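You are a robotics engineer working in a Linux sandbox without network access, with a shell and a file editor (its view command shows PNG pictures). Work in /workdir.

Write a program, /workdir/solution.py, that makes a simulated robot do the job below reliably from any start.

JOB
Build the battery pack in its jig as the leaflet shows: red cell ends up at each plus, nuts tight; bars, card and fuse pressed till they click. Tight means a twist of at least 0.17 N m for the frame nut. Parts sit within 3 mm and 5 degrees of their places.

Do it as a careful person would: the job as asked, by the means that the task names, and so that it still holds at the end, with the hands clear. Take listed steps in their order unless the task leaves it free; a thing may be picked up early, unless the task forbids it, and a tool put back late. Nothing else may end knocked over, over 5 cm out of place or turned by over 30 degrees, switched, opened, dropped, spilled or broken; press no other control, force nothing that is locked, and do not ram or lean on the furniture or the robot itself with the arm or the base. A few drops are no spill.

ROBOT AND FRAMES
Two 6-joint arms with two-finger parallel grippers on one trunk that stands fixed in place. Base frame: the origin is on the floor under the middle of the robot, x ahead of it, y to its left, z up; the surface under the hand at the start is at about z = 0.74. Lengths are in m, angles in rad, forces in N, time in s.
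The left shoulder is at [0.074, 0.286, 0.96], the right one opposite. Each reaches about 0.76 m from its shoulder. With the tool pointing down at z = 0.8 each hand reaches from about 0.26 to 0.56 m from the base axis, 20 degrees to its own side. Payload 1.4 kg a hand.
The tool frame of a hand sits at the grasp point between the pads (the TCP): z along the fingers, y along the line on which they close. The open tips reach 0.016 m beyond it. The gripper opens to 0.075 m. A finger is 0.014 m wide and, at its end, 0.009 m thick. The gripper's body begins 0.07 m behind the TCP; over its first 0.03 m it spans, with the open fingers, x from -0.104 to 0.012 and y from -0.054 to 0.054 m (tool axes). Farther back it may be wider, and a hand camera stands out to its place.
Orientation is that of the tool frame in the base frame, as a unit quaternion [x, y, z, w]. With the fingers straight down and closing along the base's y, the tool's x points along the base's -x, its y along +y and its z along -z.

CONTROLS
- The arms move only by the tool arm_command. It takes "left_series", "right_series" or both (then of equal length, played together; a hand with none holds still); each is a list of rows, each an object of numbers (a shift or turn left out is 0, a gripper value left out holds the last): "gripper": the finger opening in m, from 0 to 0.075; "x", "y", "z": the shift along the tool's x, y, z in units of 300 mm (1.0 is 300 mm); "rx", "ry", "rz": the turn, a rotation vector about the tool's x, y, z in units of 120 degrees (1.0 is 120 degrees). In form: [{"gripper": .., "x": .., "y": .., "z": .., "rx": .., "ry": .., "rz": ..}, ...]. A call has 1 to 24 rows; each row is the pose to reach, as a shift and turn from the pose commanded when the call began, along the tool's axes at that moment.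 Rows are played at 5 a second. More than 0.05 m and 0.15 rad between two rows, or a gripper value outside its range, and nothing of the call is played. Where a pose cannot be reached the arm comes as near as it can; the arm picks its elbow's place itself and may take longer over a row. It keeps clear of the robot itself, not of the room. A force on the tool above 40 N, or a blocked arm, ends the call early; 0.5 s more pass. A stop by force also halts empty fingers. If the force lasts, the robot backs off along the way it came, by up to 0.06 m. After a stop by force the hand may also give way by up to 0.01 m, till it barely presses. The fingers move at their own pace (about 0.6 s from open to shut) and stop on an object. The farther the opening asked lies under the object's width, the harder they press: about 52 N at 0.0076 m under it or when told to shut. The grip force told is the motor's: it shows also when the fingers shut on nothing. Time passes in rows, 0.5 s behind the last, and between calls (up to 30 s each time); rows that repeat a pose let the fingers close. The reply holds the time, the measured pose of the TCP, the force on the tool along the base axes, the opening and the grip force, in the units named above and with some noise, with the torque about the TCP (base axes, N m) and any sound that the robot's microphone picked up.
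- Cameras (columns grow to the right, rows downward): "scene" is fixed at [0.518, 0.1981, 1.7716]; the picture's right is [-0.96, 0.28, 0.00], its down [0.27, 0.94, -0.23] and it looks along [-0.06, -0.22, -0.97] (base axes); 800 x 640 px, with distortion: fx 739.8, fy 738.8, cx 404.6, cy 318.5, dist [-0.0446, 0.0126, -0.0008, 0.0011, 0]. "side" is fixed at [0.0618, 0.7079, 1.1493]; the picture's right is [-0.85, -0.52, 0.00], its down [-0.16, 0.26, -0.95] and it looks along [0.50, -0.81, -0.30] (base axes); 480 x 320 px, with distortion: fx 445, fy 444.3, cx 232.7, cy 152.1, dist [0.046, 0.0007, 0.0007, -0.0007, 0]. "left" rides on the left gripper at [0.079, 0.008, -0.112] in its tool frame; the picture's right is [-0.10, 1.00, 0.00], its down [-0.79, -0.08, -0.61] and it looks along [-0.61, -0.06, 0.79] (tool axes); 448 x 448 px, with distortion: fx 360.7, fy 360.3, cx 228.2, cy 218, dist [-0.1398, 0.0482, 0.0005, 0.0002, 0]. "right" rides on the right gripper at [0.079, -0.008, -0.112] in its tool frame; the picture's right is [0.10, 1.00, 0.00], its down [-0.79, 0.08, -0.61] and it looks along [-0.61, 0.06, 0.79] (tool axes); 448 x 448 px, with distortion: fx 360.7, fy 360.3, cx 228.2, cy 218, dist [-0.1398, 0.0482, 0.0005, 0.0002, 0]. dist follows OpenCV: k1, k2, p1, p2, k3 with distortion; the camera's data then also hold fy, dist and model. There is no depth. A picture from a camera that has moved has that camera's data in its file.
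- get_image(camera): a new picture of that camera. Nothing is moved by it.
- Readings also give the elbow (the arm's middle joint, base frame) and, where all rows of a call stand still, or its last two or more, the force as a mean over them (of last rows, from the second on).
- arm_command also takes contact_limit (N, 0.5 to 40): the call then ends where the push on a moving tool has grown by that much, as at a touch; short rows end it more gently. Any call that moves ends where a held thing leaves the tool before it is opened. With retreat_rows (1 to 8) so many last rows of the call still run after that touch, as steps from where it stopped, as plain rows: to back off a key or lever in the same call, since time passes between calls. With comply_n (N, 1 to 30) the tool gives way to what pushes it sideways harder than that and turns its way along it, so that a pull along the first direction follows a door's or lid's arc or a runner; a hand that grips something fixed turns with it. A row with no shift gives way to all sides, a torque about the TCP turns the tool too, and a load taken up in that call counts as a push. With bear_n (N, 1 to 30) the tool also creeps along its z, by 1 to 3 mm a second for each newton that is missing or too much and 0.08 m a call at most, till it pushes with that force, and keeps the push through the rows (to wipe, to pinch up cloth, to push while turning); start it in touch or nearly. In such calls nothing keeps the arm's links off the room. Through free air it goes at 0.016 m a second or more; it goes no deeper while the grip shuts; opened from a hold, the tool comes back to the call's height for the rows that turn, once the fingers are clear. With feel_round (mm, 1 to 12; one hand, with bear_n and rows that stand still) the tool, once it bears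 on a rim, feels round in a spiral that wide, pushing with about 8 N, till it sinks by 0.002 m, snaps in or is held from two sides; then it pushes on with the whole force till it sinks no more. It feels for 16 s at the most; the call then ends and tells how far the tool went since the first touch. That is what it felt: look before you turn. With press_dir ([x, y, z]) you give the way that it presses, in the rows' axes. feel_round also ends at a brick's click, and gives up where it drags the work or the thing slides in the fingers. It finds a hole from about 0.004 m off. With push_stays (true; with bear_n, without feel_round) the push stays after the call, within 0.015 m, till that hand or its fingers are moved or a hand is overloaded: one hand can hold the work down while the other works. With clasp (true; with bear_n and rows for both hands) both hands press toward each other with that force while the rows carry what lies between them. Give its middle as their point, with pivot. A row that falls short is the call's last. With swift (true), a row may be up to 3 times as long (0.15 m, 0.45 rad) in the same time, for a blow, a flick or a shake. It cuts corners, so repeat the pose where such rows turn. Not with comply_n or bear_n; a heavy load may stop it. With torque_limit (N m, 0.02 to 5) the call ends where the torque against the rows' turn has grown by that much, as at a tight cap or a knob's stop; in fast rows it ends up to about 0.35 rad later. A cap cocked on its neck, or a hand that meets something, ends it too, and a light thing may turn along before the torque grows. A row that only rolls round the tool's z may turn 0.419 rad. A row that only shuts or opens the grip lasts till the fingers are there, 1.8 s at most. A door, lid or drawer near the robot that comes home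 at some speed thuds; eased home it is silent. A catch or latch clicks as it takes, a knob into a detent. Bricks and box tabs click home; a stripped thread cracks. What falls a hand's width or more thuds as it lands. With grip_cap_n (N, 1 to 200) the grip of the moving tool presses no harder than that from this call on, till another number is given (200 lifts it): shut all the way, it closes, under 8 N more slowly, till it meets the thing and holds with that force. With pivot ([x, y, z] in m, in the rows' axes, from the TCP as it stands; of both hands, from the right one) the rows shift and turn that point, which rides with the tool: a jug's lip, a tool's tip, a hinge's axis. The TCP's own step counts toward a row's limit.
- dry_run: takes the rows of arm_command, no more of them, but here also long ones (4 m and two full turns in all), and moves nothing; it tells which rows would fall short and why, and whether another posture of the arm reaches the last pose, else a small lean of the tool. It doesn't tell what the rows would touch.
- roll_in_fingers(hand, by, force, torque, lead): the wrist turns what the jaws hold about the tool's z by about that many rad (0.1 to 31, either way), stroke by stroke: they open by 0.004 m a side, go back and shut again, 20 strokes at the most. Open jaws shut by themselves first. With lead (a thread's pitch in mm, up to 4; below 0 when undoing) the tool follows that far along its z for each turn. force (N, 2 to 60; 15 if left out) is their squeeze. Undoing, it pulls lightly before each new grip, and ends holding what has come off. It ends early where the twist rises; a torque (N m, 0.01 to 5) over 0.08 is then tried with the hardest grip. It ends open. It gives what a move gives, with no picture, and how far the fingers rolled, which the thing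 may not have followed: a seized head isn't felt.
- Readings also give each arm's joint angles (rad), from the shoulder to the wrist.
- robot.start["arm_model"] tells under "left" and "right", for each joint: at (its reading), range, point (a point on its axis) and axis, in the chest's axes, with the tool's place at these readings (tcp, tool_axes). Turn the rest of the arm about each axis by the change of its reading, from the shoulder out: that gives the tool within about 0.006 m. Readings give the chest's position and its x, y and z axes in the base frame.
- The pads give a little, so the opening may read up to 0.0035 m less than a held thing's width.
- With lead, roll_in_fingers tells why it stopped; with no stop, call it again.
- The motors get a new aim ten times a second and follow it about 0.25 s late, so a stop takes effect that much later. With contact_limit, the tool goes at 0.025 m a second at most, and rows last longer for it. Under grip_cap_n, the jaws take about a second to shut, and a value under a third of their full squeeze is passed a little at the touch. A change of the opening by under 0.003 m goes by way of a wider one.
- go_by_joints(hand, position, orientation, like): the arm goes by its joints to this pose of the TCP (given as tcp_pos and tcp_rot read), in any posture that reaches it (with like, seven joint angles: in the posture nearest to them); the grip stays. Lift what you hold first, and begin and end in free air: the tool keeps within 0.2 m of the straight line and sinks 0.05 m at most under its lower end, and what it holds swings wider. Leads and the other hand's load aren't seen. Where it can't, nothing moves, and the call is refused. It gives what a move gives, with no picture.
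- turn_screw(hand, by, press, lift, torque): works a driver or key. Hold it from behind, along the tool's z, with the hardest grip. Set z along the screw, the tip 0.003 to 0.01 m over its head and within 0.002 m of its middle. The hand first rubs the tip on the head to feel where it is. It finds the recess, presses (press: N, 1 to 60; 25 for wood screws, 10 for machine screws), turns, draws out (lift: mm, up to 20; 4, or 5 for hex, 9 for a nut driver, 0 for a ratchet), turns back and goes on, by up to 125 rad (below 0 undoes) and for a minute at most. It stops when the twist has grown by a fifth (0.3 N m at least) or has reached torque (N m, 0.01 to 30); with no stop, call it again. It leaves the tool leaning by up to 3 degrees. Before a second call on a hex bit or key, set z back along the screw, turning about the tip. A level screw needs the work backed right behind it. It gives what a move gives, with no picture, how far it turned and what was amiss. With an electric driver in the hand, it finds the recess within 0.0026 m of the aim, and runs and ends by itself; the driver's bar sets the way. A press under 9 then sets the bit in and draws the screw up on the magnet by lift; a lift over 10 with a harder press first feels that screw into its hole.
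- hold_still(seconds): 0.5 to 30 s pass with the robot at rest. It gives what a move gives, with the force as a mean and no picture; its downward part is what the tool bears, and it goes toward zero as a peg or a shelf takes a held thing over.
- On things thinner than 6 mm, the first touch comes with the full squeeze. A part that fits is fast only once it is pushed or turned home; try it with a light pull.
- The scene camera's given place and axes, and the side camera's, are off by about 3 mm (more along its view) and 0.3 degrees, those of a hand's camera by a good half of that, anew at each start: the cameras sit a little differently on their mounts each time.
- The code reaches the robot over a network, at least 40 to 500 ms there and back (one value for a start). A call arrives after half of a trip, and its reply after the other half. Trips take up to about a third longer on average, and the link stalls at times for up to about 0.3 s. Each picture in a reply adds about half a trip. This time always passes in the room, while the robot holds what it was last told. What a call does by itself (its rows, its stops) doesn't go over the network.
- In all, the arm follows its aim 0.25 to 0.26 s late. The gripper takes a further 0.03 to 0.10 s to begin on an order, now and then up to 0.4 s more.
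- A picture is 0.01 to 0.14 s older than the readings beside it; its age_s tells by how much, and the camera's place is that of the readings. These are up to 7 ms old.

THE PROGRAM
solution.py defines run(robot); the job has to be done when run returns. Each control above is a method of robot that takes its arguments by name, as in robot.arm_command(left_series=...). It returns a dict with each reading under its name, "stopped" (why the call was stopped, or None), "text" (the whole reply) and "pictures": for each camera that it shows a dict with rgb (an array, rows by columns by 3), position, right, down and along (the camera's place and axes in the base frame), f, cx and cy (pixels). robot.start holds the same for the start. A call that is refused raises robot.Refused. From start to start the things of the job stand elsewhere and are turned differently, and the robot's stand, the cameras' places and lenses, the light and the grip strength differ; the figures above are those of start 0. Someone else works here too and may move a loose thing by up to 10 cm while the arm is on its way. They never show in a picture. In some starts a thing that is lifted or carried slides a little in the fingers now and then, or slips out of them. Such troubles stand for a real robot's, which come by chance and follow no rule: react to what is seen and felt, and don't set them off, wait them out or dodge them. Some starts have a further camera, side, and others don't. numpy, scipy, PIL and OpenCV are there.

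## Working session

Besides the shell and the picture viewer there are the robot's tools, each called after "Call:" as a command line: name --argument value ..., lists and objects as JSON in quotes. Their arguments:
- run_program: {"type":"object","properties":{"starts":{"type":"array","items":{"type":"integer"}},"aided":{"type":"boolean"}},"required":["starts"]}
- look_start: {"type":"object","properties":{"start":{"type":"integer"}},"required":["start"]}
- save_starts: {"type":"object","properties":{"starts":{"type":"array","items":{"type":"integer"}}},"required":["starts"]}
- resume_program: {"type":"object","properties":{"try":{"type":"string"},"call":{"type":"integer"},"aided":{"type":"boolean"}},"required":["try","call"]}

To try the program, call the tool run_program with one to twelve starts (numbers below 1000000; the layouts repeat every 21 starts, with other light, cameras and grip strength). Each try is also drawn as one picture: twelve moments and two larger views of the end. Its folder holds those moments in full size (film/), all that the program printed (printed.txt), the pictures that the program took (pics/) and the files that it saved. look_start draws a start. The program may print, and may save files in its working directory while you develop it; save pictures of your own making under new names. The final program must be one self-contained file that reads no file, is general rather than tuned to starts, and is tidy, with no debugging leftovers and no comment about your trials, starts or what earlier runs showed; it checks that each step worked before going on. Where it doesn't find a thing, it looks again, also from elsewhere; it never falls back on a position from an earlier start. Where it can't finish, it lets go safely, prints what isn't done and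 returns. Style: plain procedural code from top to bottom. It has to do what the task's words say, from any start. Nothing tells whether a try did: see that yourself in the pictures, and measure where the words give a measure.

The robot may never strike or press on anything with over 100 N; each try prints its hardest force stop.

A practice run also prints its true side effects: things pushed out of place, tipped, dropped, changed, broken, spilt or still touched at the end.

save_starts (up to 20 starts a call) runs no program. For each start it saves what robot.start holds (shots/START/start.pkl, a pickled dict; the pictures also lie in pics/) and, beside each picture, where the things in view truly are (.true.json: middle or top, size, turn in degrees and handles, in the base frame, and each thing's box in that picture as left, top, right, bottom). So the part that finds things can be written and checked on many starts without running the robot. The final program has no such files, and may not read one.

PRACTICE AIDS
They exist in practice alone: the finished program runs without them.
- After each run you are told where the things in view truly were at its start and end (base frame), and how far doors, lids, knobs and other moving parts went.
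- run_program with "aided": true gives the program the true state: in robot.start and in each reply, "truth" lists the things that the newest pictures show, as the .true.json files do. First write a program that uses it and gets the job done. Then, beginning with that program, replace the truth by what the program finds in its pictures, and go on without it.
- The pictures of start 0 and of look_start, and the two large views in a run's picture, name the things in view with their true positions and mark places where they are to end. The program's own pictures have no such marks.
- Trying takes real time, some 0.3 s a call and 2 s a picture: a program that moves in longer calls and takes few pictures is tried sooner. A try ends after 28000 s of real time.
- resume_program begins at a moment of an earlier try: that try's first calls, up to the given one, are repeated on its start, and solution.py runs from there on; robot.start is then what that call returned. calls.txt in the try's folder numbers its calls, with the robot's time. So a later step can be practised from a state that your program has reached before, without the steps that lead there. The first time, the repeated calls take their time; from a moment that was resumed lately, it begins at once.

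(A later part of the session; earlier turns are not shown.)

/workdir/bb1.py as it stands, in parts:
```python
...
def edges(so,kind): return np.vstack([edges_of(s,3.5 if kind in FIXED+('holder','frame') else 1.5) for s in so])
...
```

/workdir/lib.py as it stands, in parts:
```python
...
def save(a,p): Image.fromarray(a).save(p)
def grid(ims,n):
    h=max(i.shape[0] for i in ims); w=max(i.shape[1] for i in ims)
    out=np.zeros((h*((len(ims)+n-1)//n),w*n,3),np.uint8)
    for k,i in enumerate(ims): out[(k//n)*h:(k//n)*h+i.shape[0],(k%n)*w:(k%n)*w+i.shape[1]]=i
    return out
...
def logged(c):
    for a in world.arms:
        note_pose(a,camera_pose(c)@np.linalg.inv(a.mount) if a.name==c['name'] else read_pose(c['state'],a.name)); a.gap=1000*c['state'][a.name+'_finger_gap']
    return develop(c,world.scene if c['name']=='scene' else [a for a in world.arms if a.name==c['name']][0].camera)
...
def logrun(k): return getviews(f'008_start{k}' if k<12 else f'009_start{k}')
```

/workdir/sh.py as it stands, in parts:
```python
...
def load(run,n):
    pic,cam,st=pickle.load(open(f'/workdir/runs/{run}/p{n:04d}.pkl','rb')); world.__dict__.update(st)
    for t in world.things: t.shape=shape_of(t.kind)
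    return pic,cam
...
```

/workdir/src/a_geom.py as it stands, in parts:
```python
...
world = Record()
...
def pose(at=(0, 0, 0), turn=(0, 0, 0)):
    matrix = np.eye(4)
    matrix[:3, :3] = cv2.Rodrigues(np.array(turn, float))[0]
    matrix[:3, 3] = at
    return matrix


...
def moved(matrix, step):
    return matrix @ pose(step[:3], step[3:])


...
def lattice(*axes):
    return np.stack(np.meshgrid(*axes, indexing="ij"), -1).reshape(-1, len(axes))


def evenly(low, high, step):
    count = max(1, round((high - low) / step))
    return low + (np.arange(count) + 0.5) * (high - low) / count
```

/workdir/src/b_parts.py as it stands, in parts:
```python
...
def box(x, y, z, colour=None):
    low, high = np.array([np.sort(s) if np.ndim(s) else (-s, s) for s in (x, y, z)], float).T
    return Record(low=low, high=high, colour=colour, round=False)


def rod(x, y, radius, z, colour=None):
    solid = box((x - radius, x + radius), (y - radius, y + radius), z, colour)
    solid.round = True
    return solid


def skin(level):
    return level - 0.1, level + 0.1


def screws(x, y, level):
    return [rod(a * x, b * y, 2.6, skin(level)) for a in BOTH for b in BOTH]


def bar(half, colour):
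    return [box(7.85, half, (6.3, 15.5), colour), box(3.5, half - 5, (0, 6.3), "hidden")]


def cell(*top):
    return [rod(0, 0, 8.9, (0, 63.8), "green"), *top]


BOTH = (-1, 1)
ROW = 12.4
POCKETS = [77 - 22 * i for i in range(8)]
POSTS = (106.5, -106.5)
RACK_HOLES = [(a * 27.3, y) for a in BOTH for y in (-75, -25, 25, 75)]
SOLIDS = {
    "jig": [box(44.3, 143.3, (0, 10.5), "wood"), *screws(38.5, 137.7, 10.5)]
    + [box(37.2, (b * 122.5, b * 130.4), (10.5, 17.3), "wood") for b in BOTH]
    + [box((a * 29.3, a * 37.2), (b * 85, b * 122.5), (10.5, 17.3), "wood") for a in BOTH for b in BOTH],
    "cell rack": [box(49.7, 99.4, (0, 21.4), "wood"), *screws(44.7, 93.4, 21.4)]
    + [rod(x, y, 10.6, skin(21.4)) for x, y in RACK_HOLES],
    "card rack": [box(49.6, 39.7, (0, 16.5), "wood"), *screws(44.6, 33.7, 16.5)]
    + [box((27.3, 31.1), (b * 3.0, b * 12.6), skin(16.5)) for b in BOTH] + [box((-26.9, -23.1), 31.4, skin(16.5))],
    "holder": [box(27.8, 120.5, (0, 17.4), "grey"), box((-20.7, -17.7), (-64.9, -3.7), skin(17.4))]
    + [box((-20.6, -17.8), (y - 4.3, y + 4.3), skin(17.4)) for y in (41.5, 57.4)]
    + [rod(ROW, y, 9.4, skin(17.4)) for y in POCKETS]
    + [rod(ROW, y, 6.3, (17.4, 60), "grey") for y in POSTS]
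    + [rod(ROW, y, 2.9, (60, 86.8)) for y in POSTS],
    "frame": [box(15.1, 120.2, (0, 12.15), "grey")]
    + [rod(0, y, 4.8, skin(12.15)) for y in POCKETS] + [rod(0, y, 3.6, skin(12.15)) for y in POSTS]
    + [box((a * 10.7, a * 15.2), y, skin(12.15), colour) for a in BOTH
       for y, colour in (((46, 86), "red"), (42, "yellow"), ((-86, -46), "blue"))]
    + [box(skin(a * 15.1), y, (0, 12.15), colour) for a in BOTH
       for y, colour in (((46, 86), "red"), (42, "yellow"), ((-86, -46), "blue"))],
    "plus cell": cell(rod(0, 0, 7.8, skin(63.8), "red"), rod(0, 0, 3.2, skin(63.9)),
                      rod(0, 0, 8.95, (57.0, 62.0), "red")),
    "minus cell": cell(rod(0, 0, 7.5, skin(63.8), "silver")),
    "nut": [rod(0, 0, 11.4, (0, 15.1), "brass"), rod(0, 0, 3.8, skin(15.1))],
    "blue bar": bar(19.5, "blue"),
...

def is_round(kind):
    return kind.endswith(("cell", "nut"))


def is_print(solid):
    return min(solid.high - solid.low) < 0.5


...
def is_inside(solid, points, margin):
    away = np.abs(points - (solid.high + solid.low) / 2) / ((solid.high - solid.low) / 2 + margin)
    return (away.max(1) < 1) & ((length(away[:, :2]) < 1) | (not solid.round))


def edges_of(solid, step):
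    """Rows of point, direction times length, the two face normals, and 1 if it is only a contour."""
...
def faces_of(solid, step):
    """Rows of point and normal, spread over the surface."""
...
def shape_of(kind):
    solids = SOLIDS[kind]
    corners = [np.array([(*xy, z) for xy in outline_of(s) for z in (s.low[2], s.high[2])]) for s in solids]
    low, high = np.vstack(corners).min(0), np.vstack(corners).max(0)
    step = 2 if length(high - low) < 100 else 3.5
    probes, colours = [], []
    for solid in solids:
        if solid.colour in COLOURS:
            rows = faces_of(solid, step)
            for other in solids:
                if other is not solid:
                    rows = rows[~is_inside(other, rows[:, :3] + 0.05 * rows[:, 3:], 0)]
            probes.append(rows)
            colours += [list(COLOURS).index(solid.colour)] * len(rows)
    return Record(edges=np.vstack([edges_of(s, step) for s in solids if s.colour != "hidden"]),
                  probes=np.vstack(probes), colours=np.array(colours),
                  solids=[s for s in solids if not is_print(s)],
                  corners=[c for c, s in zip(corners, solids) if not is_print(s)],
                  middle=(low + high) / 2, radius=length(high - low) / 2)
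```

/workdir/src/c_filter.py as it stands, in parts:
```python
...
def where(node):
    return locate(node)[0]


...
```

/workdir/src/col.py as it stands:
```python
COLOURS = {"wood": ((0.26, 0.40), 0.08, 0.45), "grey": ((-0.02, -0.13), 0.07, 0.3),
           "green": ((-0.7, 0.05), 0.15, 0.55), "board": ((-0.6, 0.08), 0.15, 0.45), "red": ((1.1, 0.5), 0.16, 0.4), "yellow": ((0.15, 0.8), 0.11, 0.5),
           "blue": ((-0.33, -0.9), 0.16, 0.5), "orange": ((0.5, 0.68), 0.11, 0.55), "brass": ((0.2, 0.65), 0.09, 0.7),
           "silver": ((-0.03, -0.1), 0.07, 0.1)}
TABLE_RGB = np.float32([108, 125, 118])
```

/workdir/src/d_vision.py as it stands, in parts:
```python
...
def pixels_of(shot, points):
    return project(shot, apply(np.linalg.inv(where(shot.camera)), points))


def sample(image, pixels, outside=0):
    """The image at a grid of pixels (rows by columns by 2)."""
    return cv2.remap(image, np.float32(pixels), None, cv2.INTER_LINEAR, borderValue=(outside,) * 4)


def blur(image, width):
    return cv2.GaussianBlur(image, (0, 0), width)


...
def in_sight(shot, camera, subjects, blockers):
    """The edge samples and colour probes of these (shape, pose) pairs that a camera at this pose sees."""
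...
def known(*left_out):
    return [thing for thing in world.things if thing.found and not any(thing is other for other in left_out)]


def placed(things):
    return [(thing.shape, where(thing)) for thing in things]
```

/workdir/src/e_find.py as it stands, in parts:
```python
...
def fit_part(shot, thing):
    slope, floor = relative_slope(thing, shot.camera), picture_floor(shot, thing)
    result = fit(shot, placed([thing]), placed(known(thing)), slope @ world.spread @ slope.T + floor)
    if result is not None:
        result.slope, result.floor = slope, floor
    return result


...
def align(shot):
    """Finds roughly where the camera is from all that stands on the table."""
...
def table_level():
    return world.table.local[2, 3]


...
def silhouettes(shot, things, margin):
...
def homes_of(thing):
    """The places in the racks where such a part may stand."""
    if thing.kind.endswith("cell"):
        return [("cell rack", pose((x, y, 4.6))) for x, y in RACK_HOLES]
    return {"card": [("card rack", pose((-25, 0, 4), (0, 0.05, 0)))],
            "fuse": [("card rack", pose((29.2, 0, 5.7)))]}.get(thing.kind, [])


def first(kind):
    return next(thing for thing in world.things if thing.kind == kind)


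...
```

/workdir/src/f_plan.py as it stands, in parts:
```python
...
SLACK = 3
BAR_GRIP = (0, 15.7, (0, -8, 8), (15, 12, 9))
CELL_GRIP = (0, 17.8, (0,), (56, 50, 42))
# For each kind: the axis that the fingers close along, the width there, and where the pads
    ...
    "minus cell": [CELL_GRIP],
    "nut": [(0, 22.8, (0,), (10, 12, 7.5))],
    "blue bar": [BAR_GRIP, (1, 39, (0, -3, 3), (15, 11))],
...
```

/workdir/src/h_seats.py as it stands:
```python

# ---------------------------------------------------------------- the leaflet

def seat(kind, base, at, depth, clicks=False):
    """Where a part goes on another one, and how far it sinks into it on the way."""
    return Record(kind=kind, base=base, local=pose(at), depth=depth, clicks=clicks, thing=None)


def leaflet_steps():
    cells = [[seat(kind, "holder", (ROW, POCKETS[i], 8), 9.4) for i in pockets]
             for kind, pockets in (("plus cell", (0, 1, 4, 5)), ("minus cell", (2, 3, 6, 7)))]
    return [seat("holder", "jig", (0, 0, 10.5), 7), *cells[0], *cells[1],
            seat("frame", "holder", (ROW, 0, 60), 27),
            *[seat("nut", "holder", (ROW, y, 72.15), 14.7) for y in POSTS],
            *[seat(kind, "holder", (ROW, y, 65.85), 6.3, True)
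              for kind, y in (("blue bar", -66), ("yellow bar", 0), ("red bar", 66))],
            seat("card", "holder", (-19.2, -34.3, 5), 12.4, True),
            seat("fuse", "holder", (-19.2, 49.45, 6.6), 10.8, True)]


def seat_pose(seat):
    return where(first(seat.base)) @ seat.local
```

View /workdir/v/a.png

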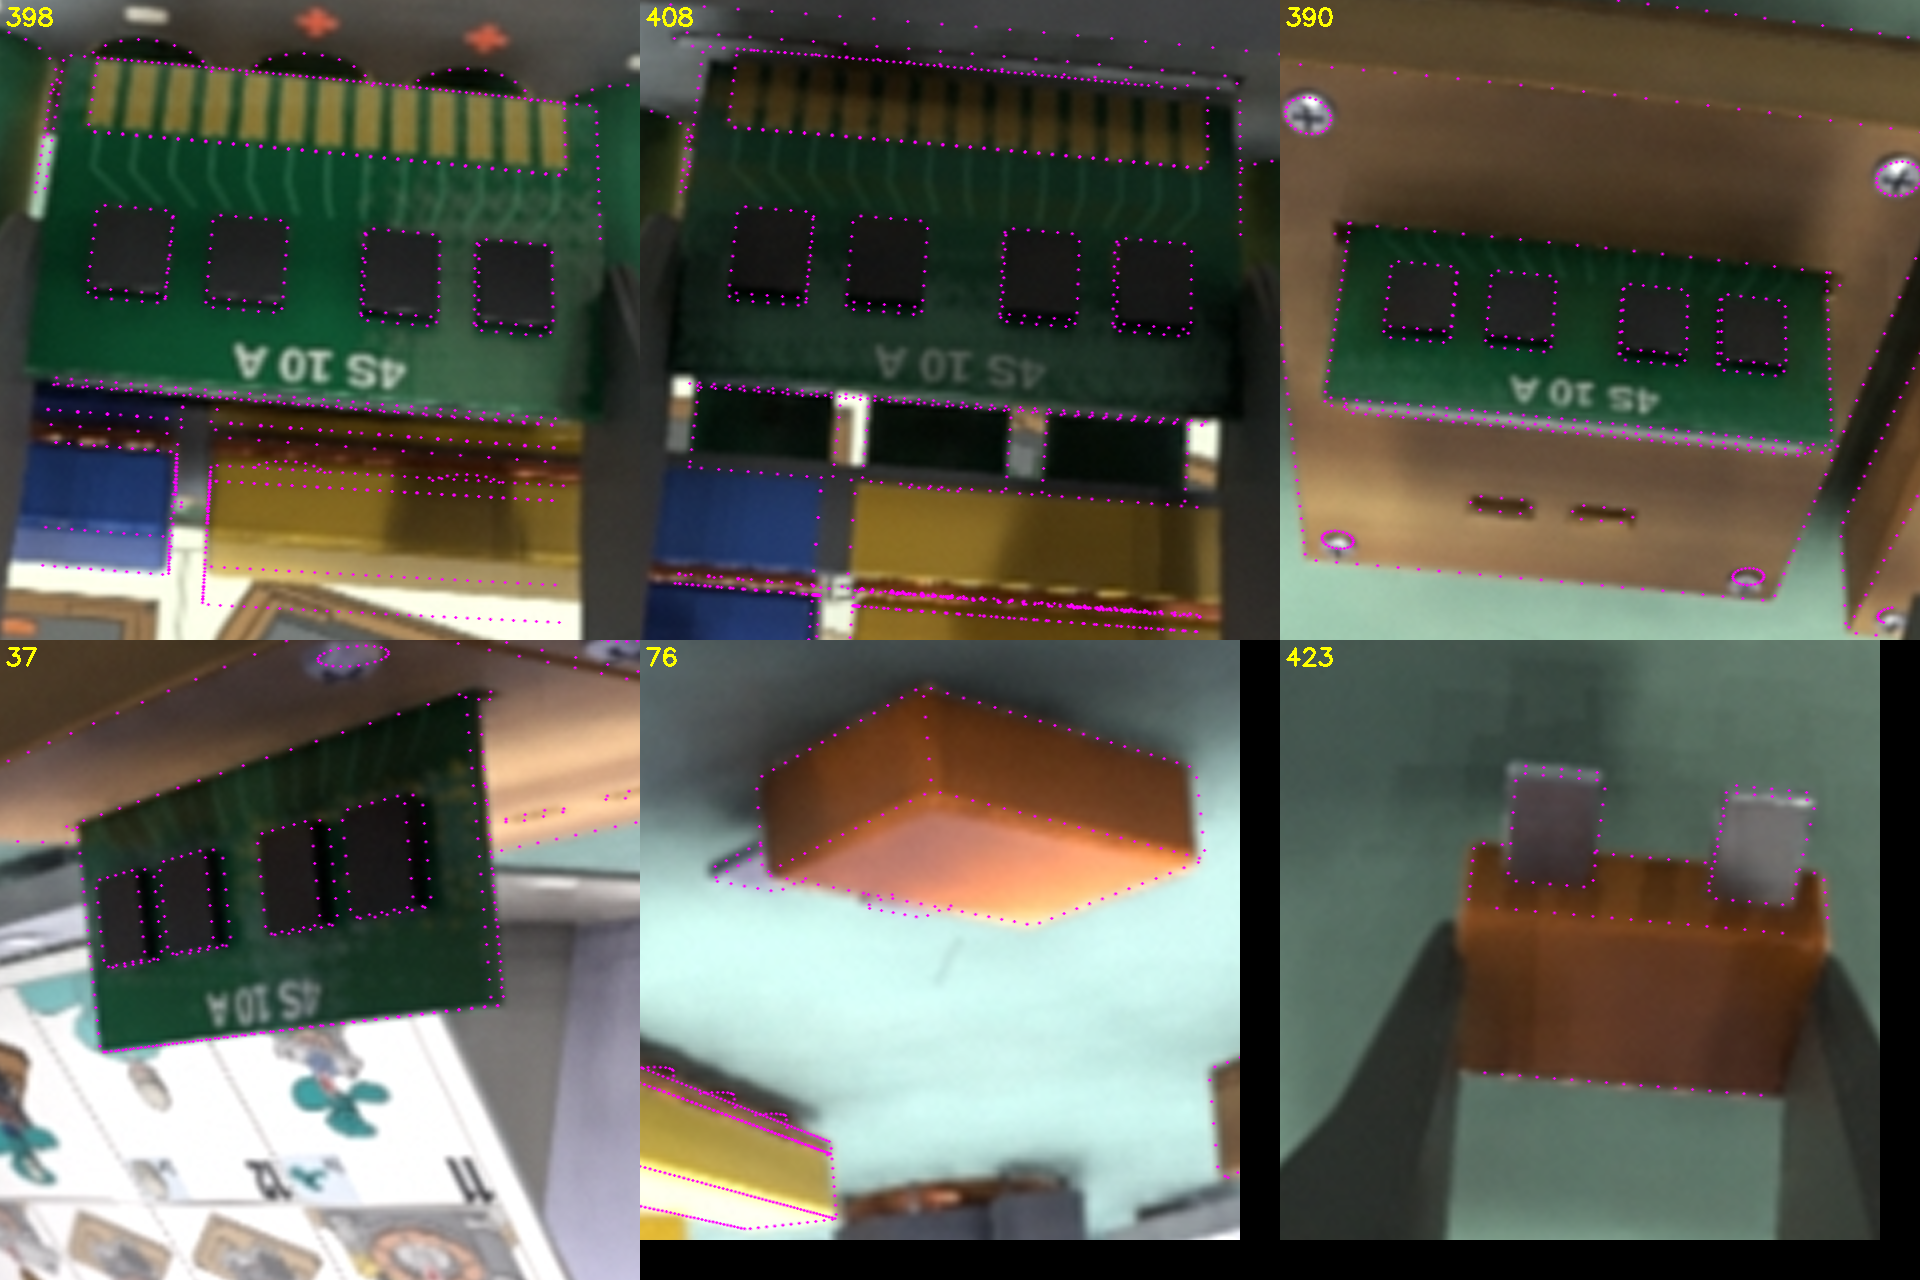

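```bash
cd /workdir; export OMP_NUM_THREADS=1; cp -r src src_014; python - <<'E'
s=open('/workdir/src/b_parts.py').read()
a=s.index('def screws'); b=s.index('def is_round')
s=s[:a]+'''def screws(x, y, level):
    return [rod(a * x, b * y, 2.6, skin(level + 0.6)) for a in BOTH for b in BOTH]


def bar(pegs, colour):
    half = 11.2 * pegs - 2.55
    return [box(7.9, half, (5.85, 16.4), colour), box(7.9, half, (3.85, 5.85)),
            *[rod(0, y, 3.3, (0, 3.85)) for y in evenly(-11.2 * pegs, 11.2 * pegs, 22.4)]]


def cell(band, *top):
    return [rod(0, 0, 9, (0, 64.8), "green"), rod(0, 0, 9.05, band, "red"), *top]


BOTH = (-1, 1)
ROW = 13
POCKETS = [78.4 - 22.4 * i for i in range(8)]
POSTS = (108, -108)
RACK_HOLES = [(a * 27.8, y) for a in BOTH for y in (-75, -25, 25, 75)]
STRIPES = (((47, 88), "red"), (43, "yellow"), ((-88, -47), "blue"))
SOLIDS = {
    "jig": [box(44.7, 144.6, (0, 11), "wood"), *screws(39.5, 139.3, 11)]
    + [box(37.8, (b * 123.7, b * 131.5), (11, 18), "wood") for b in BOTH]
    + [box((a * 29.4, a * 37.8), (b * 85.5, b * 123.7), (11, 18), "wood") for a in BOTH for b in BOTH],
    "cell rack": [box(50, 100.1, (0, 21.7), "wood"), *screws(44, 94, 21.7)]
    + [rod(x, y, 10.3, skin(21.7)) for x, y in RACK_HOLES],
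    "card rack": [box(50, 40, (0, 16.9), "wood"), *screws(44, 34, 16.9), box((-26.9, -23.1), 31.8, skin(16.9))]
    + [box((27.5, 31.1), (b * 3.3, b * 12.8), skin(16.9)) for b in BOTH],
    "holder": [box(28.1, 122, (0, 17.7), "grey"), box((-21, -17.3), (-65.6, -4.3), skin(17.7))]
    + [box((-20.8, -17.6), (y - 4, y + 4), skin(17.7)) for y in (42.1, 58.1)]
    + [rod(ROW, y, 9.5, skin(17.7)) for y in POCKETS]
    + [rod(ROW, y, 6.45, (17.7, 61), "grey") for y in POSTS]
    + [rod(ROW, y, 2.9, (61, 88)) for y in POSTS],
    "frame": [box(15.15, 121.9, (0, 12.3), "grey")]
    + [rod(0, y, 4.8, skin(12.3)) for y in POCKETS] + [rod(0, y, 3.8, skin(12.3)) for y in POSTS]
    + [box((a * 10.85, a * 15.25), y, skin(12.3), colour) for a in BOTH for y, colour in STRIPES]
    + [box(skin(a * 15.15), y, (0, 12.3), colour) for a in BOTH for y, colour in STRIPES],
    "plus cell": cell((58.1, 63.1), rod(0, 0, 8, skin(64.8), "red"), rod(0, 0, 3.5, skin(64.9))),
    "minus cell": cell((1.7, 6.7), rod(0, 0, 7.55, skin(64.8), "silver")),
    "nut": [rod(0, 0, 11.75, (5.9, 15.7), "brass"), rod(0, 0, 6.8, (0, 5.9)), rod(0, 0, 3.8, skin(15.7))],
    "blue bar": bar(2, "blue"),
    "yellow bar": bar(4, "yellow"),
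    "red bar": bar(2, "red"),
    "card": [box(0.8, 29.85, (0, 37.9), "board"), box((0.8, 3.35), 27.5, (16.3, 37), "silver"),
             box(skin(-0.8), 26.1, (0, 9), "gold")]
    + [box((-3, -0.8), (y - 3.9, y + 3.9), (19.1, 28.7)) for y in (-20, -8, 8, 20)],
    "fuse": [box(3.85, 14.5, (11, 30.6), "orange")]
    + [box(0.45, (b * 4.7, b * 11.5), (0, 11), "silver") for b in BOTH],
}


'''+s[b:]
s=s.replace('for s in solids if s.colour != "hidden"]','for s in solids]')
open('/workdir/src/b_parts.py','w').write(s)
s=open('/workdir/src/col.py').read()
s=s.replace('"silver":','"gold": ((0.2, 0.6), 0.2, 0.3),\n           "silver":')
open('/workdir/src/col.py','w').write(s)
s=open('/workdir/src/h_seats.py').read()
a=s.index('def leaflet_steps'); b=s.index('def seat_pose')
s=s[:a]+'''def leaflet_steps():
    cells = [seat(kind, "holder", (ROW, POCKETS[i], 4.5), 13.2)
             for kind, pockets in (("plus cell", (0, 1, 4, 5)), ("minus cell", (2, 3, 6, 7))) for i in pockets]
    return [seat("holder", "jig", (0, 0, 11.2), 6.8), *cells,
            seat("frame", "holder", (ROW, 0, 62.4), 25.6),
            *[seat("nut", "holder", (ROW, y, 74.6), 13.4) for y in POSTS],
            *[seat(kind, "holder", (ROW, y, 70.7), 3.9, True)
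              for kind, y in (("blue bar", -67.2), ("yellow bar", 0), ("red bar", 67.2))],
            seat("card", "holder", (-19.15, -35, 5), 12.7, True),
            seat("fuse", "holder", (-19.15, 50.1, 6.7), 11, True)]


'''+s[b:]
open('/workdir/src/h_seats.py','w').write(s)
s=open('/workdir/src/f_plan.py').read()
s=s.replace("(0, 15.7,","(0, 16,").replace("(0, 17.8, (0,), (56, 50, 42))","(0, 18, (0,), (57, 51, 43))").replace("55.6","56.5").replace("30.2","30.5").replace("(0, 22.8, (0,), (10, 12, 7.5))","(0, 23, (0,), (11, 13))").replace("(1, 39,","(1, 40,").replace("59.2","60").replace("28.3","29")
open('/workdir/src/f_plan.py','w').write(s)
s=open('/workdir/src/e_find.py').read()
s=s.replace("(x, y, 4.6)","(x, y, 4)").replace("(29.2, 0, 5.7)","(29.3, 0, 5.9)").replace("(-25, 0, 4)","(-25, 0, 4.3)")
open('/workdir/src/e_find.py','w').write(s)
E
cat t2.py; cat c1.py | head -60
```

```text
from lib import *
SH={k:shape_of(k) for k in SOLIDS}
kinds=['jig','cell rack','card rack','holder','frame']+['plus cell']*4+['minus cell']*4+['card','yellow bar','blue bar','red bar','nut','nut','fuse']
ims=[]
for k in map(int,sys.argv[2:]):
    V,s=logrun(k)
    world.__dict__.update(state=np.zeros(STATES),spread=np.zeros((STATES,STATES)),used=0,nodes=[],things=[],top=None,strangers=0)
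    world.table=add_node(None,pose((0,0,740)),[0,0,10,0,0,0])
    world.scene=add_node(None,camera_pose(s['pictures']['scene']),[3,3,5,.005,.005,.005],balance=None)
    world.arms=[add_arm('left',1,s),add_arm('right',-1,s)]
    world.things=[add_node(world.table,np.eye(4),np.zeros(6),kind=kind,shape=SH[kind],found=False) for kind in kinds]
    shot=logged(V[0]); survey_table(shot); world.strangers*=0; t=time.time(); out=[]
    for i,th in enumerate(world.things):
        ok=search(shot,th,[] if th.kind=='card' else [ON_BACK if th.kind=='fuse' else ON_END]); L=world.last
        nxt=[r for r in L[1:] if length((where(r[1])@r[2])[:2,3]-where(th)[:2,3])>15]
        if not ok: out.append(th.kind+' MISSING')
        elif i>4 and (i+1==len(kinds) or kinds[i+1]!=th.kind): out.append(f"{th.kind[:6]} {L[0][4].support:.2f}/{L[0][4].colour:.2f}"+(f"({nxt[0][4].support:.2f}/{nxt[0][4].colour:.2f})" if nxt else ''))
    print(k,f'{time.time()-t:.0f}s',' '.join(out),flush=True)
    survey_table(shot); sc=shot
    o=np.uint8(sample(draw(shot,1),plan_view(shot,0))); o[world.strangers>0,1]//=2; o[world.top==0]//=2
    save(o[::-1,::-1][50:380,100:].copy(),f'v/det{k}.png')
    out=[]
    for c in V[1:]:
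        shot=logged(c); a=shot.camera.parent
        if a.gap>25: calibrate_camera(shot,a)
        align(shot); out.append(f'{world.last.support:.2f}')
        for th in known():
            if track(shot,th) is False: out.append(f'{th.kind}!{th.result.support:.2f}/{th.result.colour:.2f}')
    print('    ',' '.join(out),'table',table_level().round(1),[offset(a.read,where(a))*[1,1,1,57,57,57] for a in world.arms],flush=True)
    pickle.dump(world.__dict__,open(f'v/w{k}.pkl','wb'))
from ba0 import *
ims=[]
for s in range(20):
    V,_=getviews(f"{'008' if s<12 else '009'}_start{s}"); c=V[0]
    o=ortho(c,.755,x0=.2,x1=.75,y0=-.55,y1=.42,res=.0018).astype(np.float32)
    m=o[80:220,100:430].reshape(-1,3); m=m[m[:,1]>m[:,0]+4]; t=np.median(m,0); print(s,t,(t/t[1]).round(2),end=' | ')
    o=np.clip(o*np.array([110,145,132])/t,0,255).astype(np.uint8); cv2.putText(o,str(s),(5,20),0,.7,(255,255,0),2); ims.append(o)
save(grid(ims[:12],3),'v/a.png'); save(grid(ims[12:],3),'v/b.png')
```

```bash
cd /workdir; export OMP_NUM_THREADS=1; sed -i 's/^    pickle.dump(world.__dict__/    [t.__dict__.pop("result",None) for t in world.things]; world.last=None\n    pickle.dump(world.__dict__/' t2.py; (python t2.py x 0 1 2 3 4 5 6 7 8 9 > v/o1.txt & python t2.py x 10 11 12 13 14 15 16 17 18 19 > v/o2.txt; wait); cat v/o1.txt v/o2.txt | sed 's/\[array.*//' | cut -c1-400
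```

```text
Traceback (most recent call last):
  File "/workdir/t2.py", line 14, in <module>
    ok=search(shot,th,[] if th.kind=='card' else [ON_BACK if th.kind=='fuse' else ON_END]); L=world.last
  File "e_find.py", line 245, in search
  File "e_find.py", line 235, in guesses
  File "e_find.py", line 195, in likely_places
  File "e_find.py", line 195, in <genexpr>
  File "e_find.py", line 169, in stencil_score
ValueError: zero-size array to reduction operation maximum which has no identity
Traceback (most recent call last):
  File "/workdir/t2.py", line 14, in <module>
    ok=search(shot,th,[] if th.kind=='card' else [ON_BACK if th.kind=='fuse' else ON_END]); L=world.last
  File "e_find.py", line 245, in search
  File "e_find.py", line 235, in guesses
  File "e_find.py", line 195, in likely_places
  File "e_find.py", line 195, in <genexpr>
  File "e_find.py", line 169, in stencil_score
ValueError: zero-size array to reduction operation maximum which has no identity
```

```bash
cd /workdir; export OMP_NUM_THREADS=1; python - <<'E'
s=open('/workdir/src/b_parts.py').read()
a=s.index('    probes, colours = [], []'); b=s.index('                  solids=[s for s in solids if not is_print(s)],')
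s=s[:a]+'''    edges, probes, colours = [], [], []
    for solid in solids:
        lines, faces = edges_of(solid, step), faces_of(solid, step)
        for other in solids:
            if other is not solid:
                faces = faces[~is_inside(other, faces[:, :3] + 0.05 * faces[:, 3:], 0)]
                covered = is_inside(other, lines[:, :3] + 0.3 * (lines[:, 6:9] - lines[:, 9:12]), 0) & (lines[:, 12] == 0)
                lines[covered, 6:9] = lines[covered, 9:12]
        edges.append(lines)
        if solid.colour:
            probes.append(faces)
            colours += [list(COLOURS).index(solid.colour)] * len(faces)
    return Record(edges=np.vstack(edges), probes=np.vstack(probes), colours=np.array(colours),
'''+s[b:]
open('/workdir/src/b_parts.py','w').write(s)
E
(python t2.py x 0 1 2 3 4 5 6 7 8 9 > v/o1.txt & python t2.py x 10 11 12 13 14 15 16 17 18 19 > v/o2.txt; wait); cat v/o1.txt v/o2.txt | sed 's/\[array.*//' | cut -c1-400
```

```text
0 13s plus c 0.78/0.44 minus  0.62/0.47 card 0.78/0.36 yellow 0.49/0.78(0.70/0.22) blue b 0.62/0.90 red ba 0.59/0.99 nut 0.89/0.37(0.50/0.66) fuse 0.87/0.86(0.55/0.60)
     0.69 fuse!0.50/0.48 0.72 card!0.38/0.00 0.89 0.92 0.78 card!0.44/0.27 0.83 0.84 0.82 card!0.63/0.28 0.82 0.83 table 739.0 
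1 16s plus cell MISSING minus  0.59/0.46(0.57/0.51) card 0.67/0.30 yellow 0.96/0.96(0.58/0.68) blue b 0.82/0.91(0.84/0.00) red ba 0.87/0.98(0.72/0.32) nut 0.89/0.86(0.60/0.64) fuse 0.76/0.89
     0.84 0.75 card!0.52/0.25 0.92 0.90 0.80 card!0.62/0.11 0.85 0.84 0.85 0.78 blue bar!0.43/0.97 0.87 table 738.5 
2 14s plus c 0.84/0.43(0.73/0.22) minus  0.77/0.29(0.72/0.28) card 0.77/0.25 yellow 0.69/0.91(0.57/0.67) blue b 0.89/0.95(0.77/0.33) red ba 0.92/0.99(0.60/0.76) nut 0.89/0.68(0.46/0.76) fuse 0.51/0.83(0.84/0.42)
     0.84 minus cell!0.17/0.33 0.73 minus cell!0.43/0.01 minus cell!0.38/0.27 card!0.45/0.31 0.88 minus cell!0.53/0.39 0.89 0.77 minus cell!0.17/0.16 0.81 minus cell!0.29/0.30 0.80 minus cell!0.55/0.32 0.85 0.77 0.88 table 738.3 
3 14s plus c 0.64/0.43(0.74/0.20) minus  0.83/0.30 card 0.85/0.28 yellow 0.92/0.92(0.59/0.72) blue b 0.68/0.93(0.83/0.16) red ba 0.90/0.99(0.84/0.31) nut 0.90/0.77 fuse 0.86/0.76(0.48/0.78)
     0.86 0.83 card!0.53/0.02 fuse!0.07/0.58 0.95 0.94 0.85 minus cell!0.43/0.28 card!0.62/0.01 fuse!0.15/0.33 0.85 minus cell!0.23/0.27 0.79 minus cell!0.26/0.28 0.82 minus cell!0.25/0.34 0.75 minus cell!0.08/0.23 card!0.62/0.24 0.84 table 739.9 
4 16s plus c 0.68/0.30(0.68/0.28) minus cell MISSING card 0.71/0.31 yellow 0.95/0.61(0.83/0.24) blue b 0.84/0.93(0.60/0.39) red ba 0.79/0.99(0.59/0.39) nut 0.85/0.41 fuse 0.81/0.65(0.50/0.52)
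     0.88 0.82 0.94 0.91 0.80 card!0.66/0.16 0.73 plus cell!0.51/0.42 card!0.52/0.22 yellow bar!0.43/0.48 0.82 0.80 plus cell!0.60/0.33 0.73 card!0.55/0.26 0.85 table 738.2 
5 16s plus c 0.69/0.41(0.68/0.21) minus  0.63/0.49 card 0.86/0.34 yellow 0.62/0.78(0.80/0.18) blue b 0.87/0.97(0.70/0.16) red ba 0.73/0.91(0.80/0.40) nut 0.89/0.91(0.47/0.77) fuse 0.86/0.84(0.46/0.93)
     0.84 0.83 0.93 0.94 0.87 card!0.56/0.01 0.81 0.86 0.82 0.80 0.83 table 741.1 
6 14s plus c 0.70/0.41 minus  0.58/0.38 card 0.81/0.51 yellow 0.61/0.93(0.78/0.21) blue b 0.68/0.89 red ba 0.78/0.98(0.60/0.88) nut 0.89/0.93 fuse 0.85/0.88(0.46/0.61)
     0.82 red bar!0.41/0.99 0.83 minus cell!0.56/0.26 minus cell!0.40/0.28 card!0.54/0.01 0.96 0.92 0.83 minus cell!0.52/0.26 minus cell!0.43/0.21 card!0.64/0.01 0.76 minus cell!0.18/0.17 0.86 0.72 minus cell!0.19/0.17 minus cell!0.16/0.20 0.70 minus cell!0.16/0.40 minus cell!0.33/0.16 card!0.55/0.20 0.85 table 740.0 
7 18s plus c 0.80/0.39 minus  0.65/0.51 card 0.80/0.49 yellow 0.96/0.92(0.61/0.70) blue b 0.88/0.99(0.69/0.33) red ba 0.89/0.95(0.52/0.72) nut 0.98/0.68 fuse 0.93/0.93(0.56/0.66)
     0.79 0.75 card!0.49/0.00 yellow bar!0.31/0.35 0.93 0.87 0.79 card!0.51/0.00 0.88 0.90 0.85 0.88 0.88 table 737.9 
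8 15s plus c 0.67/0.40(0.52/0.49) minus  0.64/0.41(0.57/0.44) card 0.89/0.45 yellow 0.98/0.91(0.65/0.65) blue b 0.78/0.91(0.77/0.17) red ba 0.88/0.98(0.63/0.84) nut 0.95/0.83(0.53/0.66) fuse 0.78/0.45(0.52/0.52)
     0.87 0.86 0.90 0.95 0.85 card!0.45/0.03 0.85 0.86 0.80 0.83 0.91 table 739.8 
9 15s plus c 0.88/0.46 minus  0.77/0.49 card 0.74/0.36 yellow 0.93/0.78(0.92/0.16) blue b 0.85/0.97(0.91/0.00) red ba 0.91/0.97(0.57/0.77) nut 0.96/0.64(0.53/0.76) fuse 0.78/0.76(0.50/0.57)
     0.83 0.76 card!0.45/0.35 0.88 0.86 0.82 0.86 0.81 0.87 0.78 0.87 table 735.1 
10 15s plus c 0.85/0.45 minus  0.58/0.50 card 0.81/0.39 yellow 0.83/0.64(0.55/0.45) blue b 0.91/0.99(0.95/0.00) red ba 0.95/0.98(0.60/0.58) nut 1.00/0.64 fuse 0.92/0.68(0.53/0.47)
     0.79 0.79 card!0.47/0.00 0.93 0.86 0.78 card!0.42/0.01 0.82 0.84 0.83 0.81 card!0.56/0.31 0.84 table 739.3 
11 17s plus c 0.84/0.43 minus  0.73/0.50 card 0.75/0.26 yellow 0.80/0.62 blue b 0.97/0.97(0.92/0.00) red ba 0.93/0.99(0.66/0.81) nut 0.95/0.76(0.49/0.73) fuse 0.87/0.79(0.55/0.99)
     0.81 0.82 card!0.52/0.00 fuse!0.39/0.50 0.94 0.87 0.81 card!0.52/0.00 0.79 card!0.61/0.30 0.88 0.83 0.79 0.85 table 736.2 
12 13s plus c 0.85/0.43 minus  0.59/0.53 card 0.77/0.29 yellow 0.98/0.76(0.68/0.21) blue b 0.92/0.99 red ba 0.78/0.98(0.60/0.86) nut 0.88/0.85(0.49/0.74) fuse 0.89/0.83(0.57/0.60)
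     0.78 0.82 card!0.44/0.31 0.92 0.92 0.83 card!0.55/0.22 0.85 0.87 0.82 0.89 0.85 table 737.2 
13 12s plus c 0.84/0.50 minus  0.73/0.52 card 0.74/0.25 yellow 0.99/0.81(0.79/0.69) blue b 0.94/0.99(0.95/0.00) red ba 0.95/0.98(0.56/0.52) nut 0.99/0.74(0.65/0.28) fuse 0.89/0.88(0.63/0.62)
     0.84 0.81 0.90 0.94 0.82 card!0.45/0.02 0.90 0.90 0.87 0.87 0.89 table 737.0 
14 13s plus c 0.84/0.50(0.63/0.35) minus  0.71/0.61 card 0.70/0.23 yellow 0.98/0.86(0.57/0.62) blue b 0.92/0.99(0.95/0.00) red ba 0.95/0.99(0.62/0.39) nut 0.91/0.75(0.56/0.45) fuse 0.90/0.74(0.56/0.47)
     0.86 0.86 0.77 0.90 0.89 0.85 0.88 0.81 0.80 0.90 table 736.3 
15 16s plus c 0.78/0.43 minus  0.67/0.63 card 0.72/0.40 yellow 0.56/0.99 blue b 0.87/0.99(0.94/0.00) red ba 0.94/0.99(0.69/0.83) nut 0.89/0.92(0.56/0.61) fuse 0.81/0.87(0.52/0.59)
     0.89 0.82 0.88 0.93 0.81 0.80 0.84 0.83 0.85 0.87 table 741.4 
16 17s plus c 0.80/0.45 minus  0.66/0.51 card 0.78/0.46 yellow 0.88/0.94(0.56/0.78) blue b 0.73/0.94(0.94/0.00) red ba 0.94/0.99(0.55/0.72) nut 0.98/0.65 fuse 0.76/0.82
     0.85 0.76 card!0.53/0.37 0.87 0.89 0.82 0.85 0.79 0.76 blue bar!0.32/0.92 0.68 blue bar!0.41/0.93 0.84 table 742.8 
17 15s plus c 0.83/0.44 minus  0.67/0.50 card 0.77/0.40 yellow 0.90/0.97(0.58/0.69) blue b 0.80/0.99(0.92/0.00) red ba 0.92/0.96(0.52/0.49) nut 0.93/0.63 fuse 0.81/0.83
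     0.88 0.80 card!0.50/0.15 0.92 0.90 0.85 0.84 card!0.60/0.24 0.82 0.81 0.79 card!0.55/0.27 0.81 table 739.0 
18 16s plus c 0.85/0.43 minus  0.70/0.51 card 0.81/0.40 yellow 0.93/0.84(0.68/0.74) blue b 0.82/0.83(0.95/0.00) red ba 0.95/0.92(0.71/0.53) nut 0.99/0.78(0.62/0.35) fuse 0.93/0.84(0.59/0.58)
     0.78 0.82 0.90 0.92 0.85 0.84 0.86 0.86 card!0.63/0.24 0.89 0.87 table 736.7 
19 15s plus c 0.88/0.43 minus  0.69/0.40 card 0.79/0.37 yellow 0.97/0.90(0.58/0.65) blue b 0.91/0.55(0.98/0.00) red ba 0.95/0.99(0.63/0.79) nut 0.97/0.82(0.52/0.47) fuse 0.88/0.47(0.61/0.58)
     0.76 0.79 0.92 0.90 0.80 card!0.43/0.00 0.82 0.83 0.84 0.81 card!0.63/0.21 0.84 table 739.6 
```

```bash
cd /workdir; export OMP_NUM_THREADS=1; cat > cs.py <<'E'
from lib import *
rows=[]
def grab(shot,tag):
    for th in known():
        r=fit_part(shot,th)
        if r is None or r.support<(.45 if th.kind=='card' else .6) or r.share<.3: continue
        W=moved(where(th),r.motion); sg=in_sight(shot,where(shot.camera),[(th.shape,W)],[(th.shape,W)]+placed(known(th)))
        if not len(sg.probes): continue
        px=pixels_of(shot,sg.probes)[None]; t=sample(shot.tint,px)[0]; b=sample(shot.rgb,px)[0]
        for c in set(sg.colours): rows.append((tag,th.kind,list(COLOURS)[c],t[sg.colours==c],b[sg.colours==c]))
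    px=pixels_of(shot,lattice(np.arange(300,600,10),np.arange(-300,300,10),[table_level()]))[None]
    ok=sample(shot.mask|silhouettes(shot,known(),3),px,1)[0]==0
    rows.append((tag,'table','table',sample(shot.tint,px)[0][ok],sample(shot.rgb,px)[0][ok]))
for k in map(int,sys.argv[2:]):
    V,s=logrun(k); world.__dict__.update(pickle.load(open(f'v/w{k}.pkl','rb')))
    for c in V:
        shot=logged(c)
        if shot.camera.parent: align(shot)
        grab(shot,('scene' if not shot.camera.parent else 'hand',k))
pickle.dump(rows,open(sys.argv[1],'wb'))
E
(python cs.py v/cs1.pkl 0 1 5 7 8 9 10 11 & python cs.py v/cs2.pkl 12 13 14 15 16 17 18 19; wait)
cat > cp.py <<'E'
from lib import *
rows=pickle.load(open('v/cs1.pkl','rb'))+pickle.load(open('v/cs2.pkl','rb'))
groups={}
for tag,kind,c,t,b in rows:
    key=c if c not in('red','yellow','blue','silver','grey') else c+' '+kind.split()[-1]
    groups.setdefault(key,[]).append((tag[0],t))
ims=[]
for key,L in sorted(groups.items()):
    im=np.zeros((300,300,3),np.float32)
    for cam,t in L:
        p=np.int32(np.clip(np.c_[t[:,0]*100+140,150-t[:,1]*100],0,299)); np.add.at(im[...,0 if cam=='scene' else 1],(p[:,1],p[:,0]),1)
    for ch in(0,1): im[...,ch]=np.sqrt(blur(im[...,ch],.8)); im[...,ch]/=im[...,ch].max()+1e-6
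    im=np.uint8(np.clip(im*400,0,255)); im[150,:,2]=200; im[:,140,2]=200; im[50::50,:,2]=120; im[:,40::50,2]=120
    c=key.split()[0]
    if c in COLOURS:
        m,w,pal=COLOURS[c]
        for s in(pal,1.25): cv2.circle(im,(int(m[0]*s*100+140),int(150-m[1]*s*100)),int(w*100),(255,255,255),1)
    cv2.putText(im,key,(5,20),0,.6,(255,255,0),1); ims.append(im)
save(grid(ims,6),'v/a.png')
E
python cp.py
```

```text
(no output)
```

View /workdir/v/a.png

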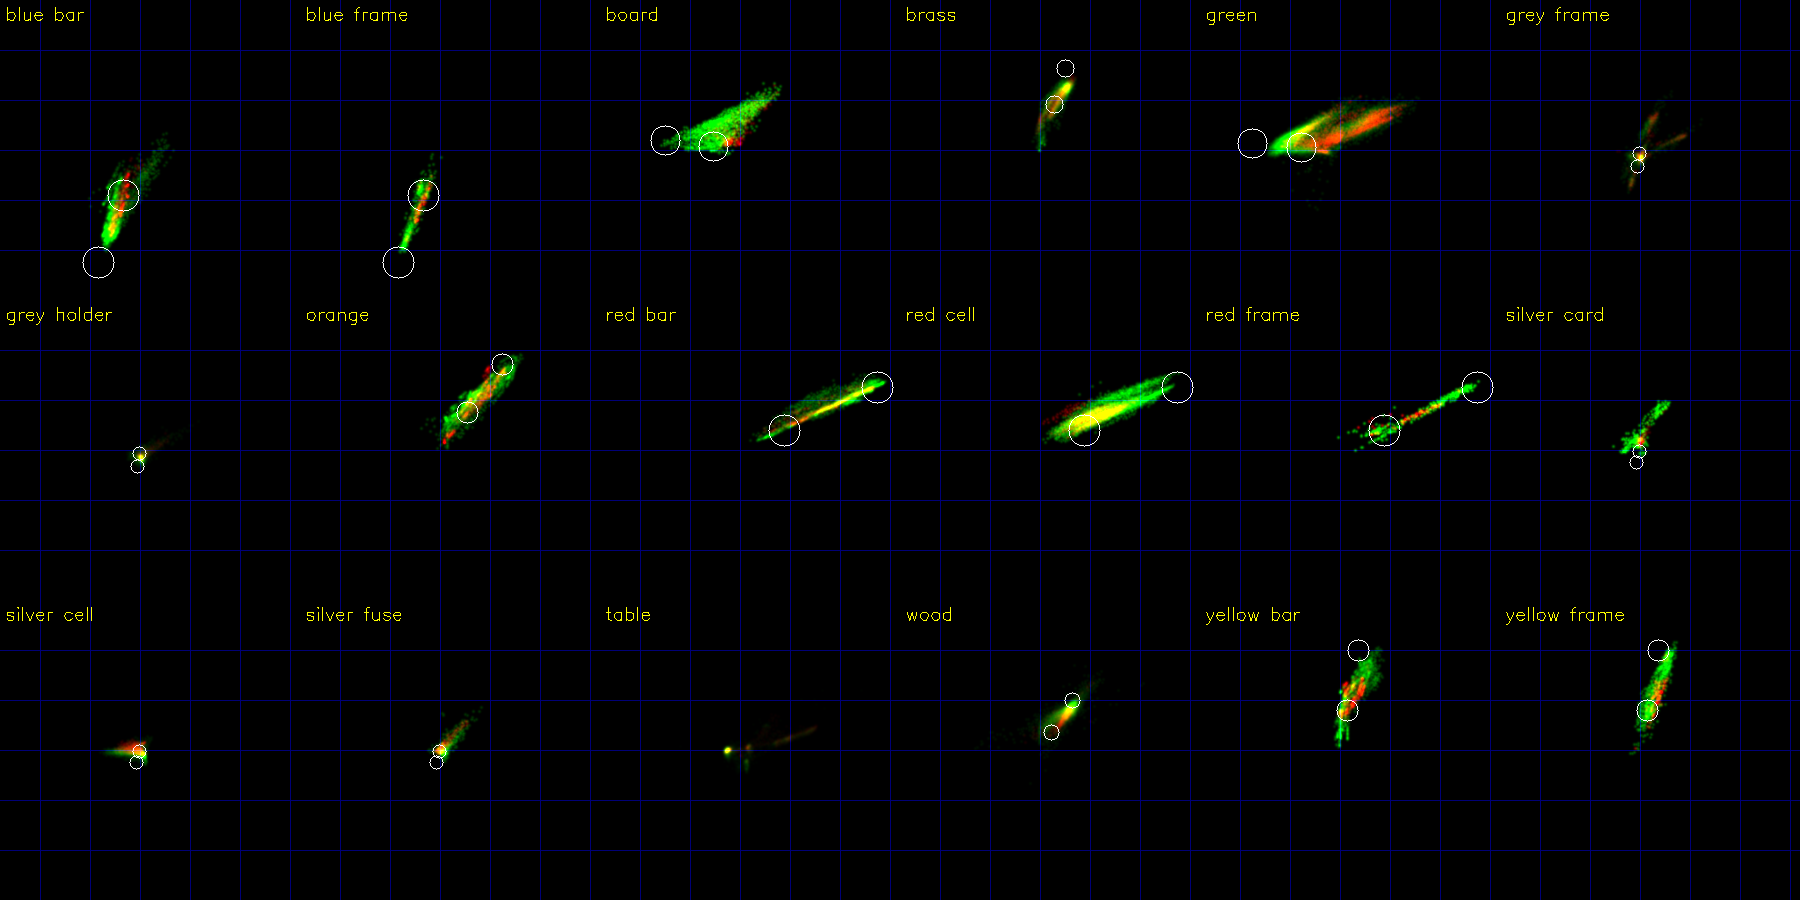

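```bash
cd /workdir; export OMP_NUM_THREADS=1; cat > rk.py <<'E'
from lib import *
ims=[]
for k in map(int,sys.argv[1:]):
    V,s=logrun(k); world.__dict__.update(pickle.load(open(f'v/w{k}.pkl','rb')))
    shot=logged(V[0]); R=where(first('cell rack'))
    g=lattice(np.arange(130,-260,-.8),np.arange(260,-260,-.8),[66]).reshape(488,-1,3)
    o=np.uint8(np.clip(sample(shot.rgb,pixels_of(shot,pose(R[:3,3])[:3,3]+g))*shot.camera.balance*1.15,0,255))
    for t in known():
        if t.kind.endswith('cell'):
            p=where(t)[:3,3]-R[:3,3]; cv2.circle(o,(int((260-p[1])/.8),int((130-p[0])/.8)),19,(255,0,255) if t.kind[0]=='p' else (0,255,255),1)
    cv2.putText(o,str(k),(5,20),0,.7,(255,255,0),2); ims.append(o)
save(grid(ims,3),'v/a.png')
E
python rk.py 1 2 3 4 6 8
```

```text
(no output)
```

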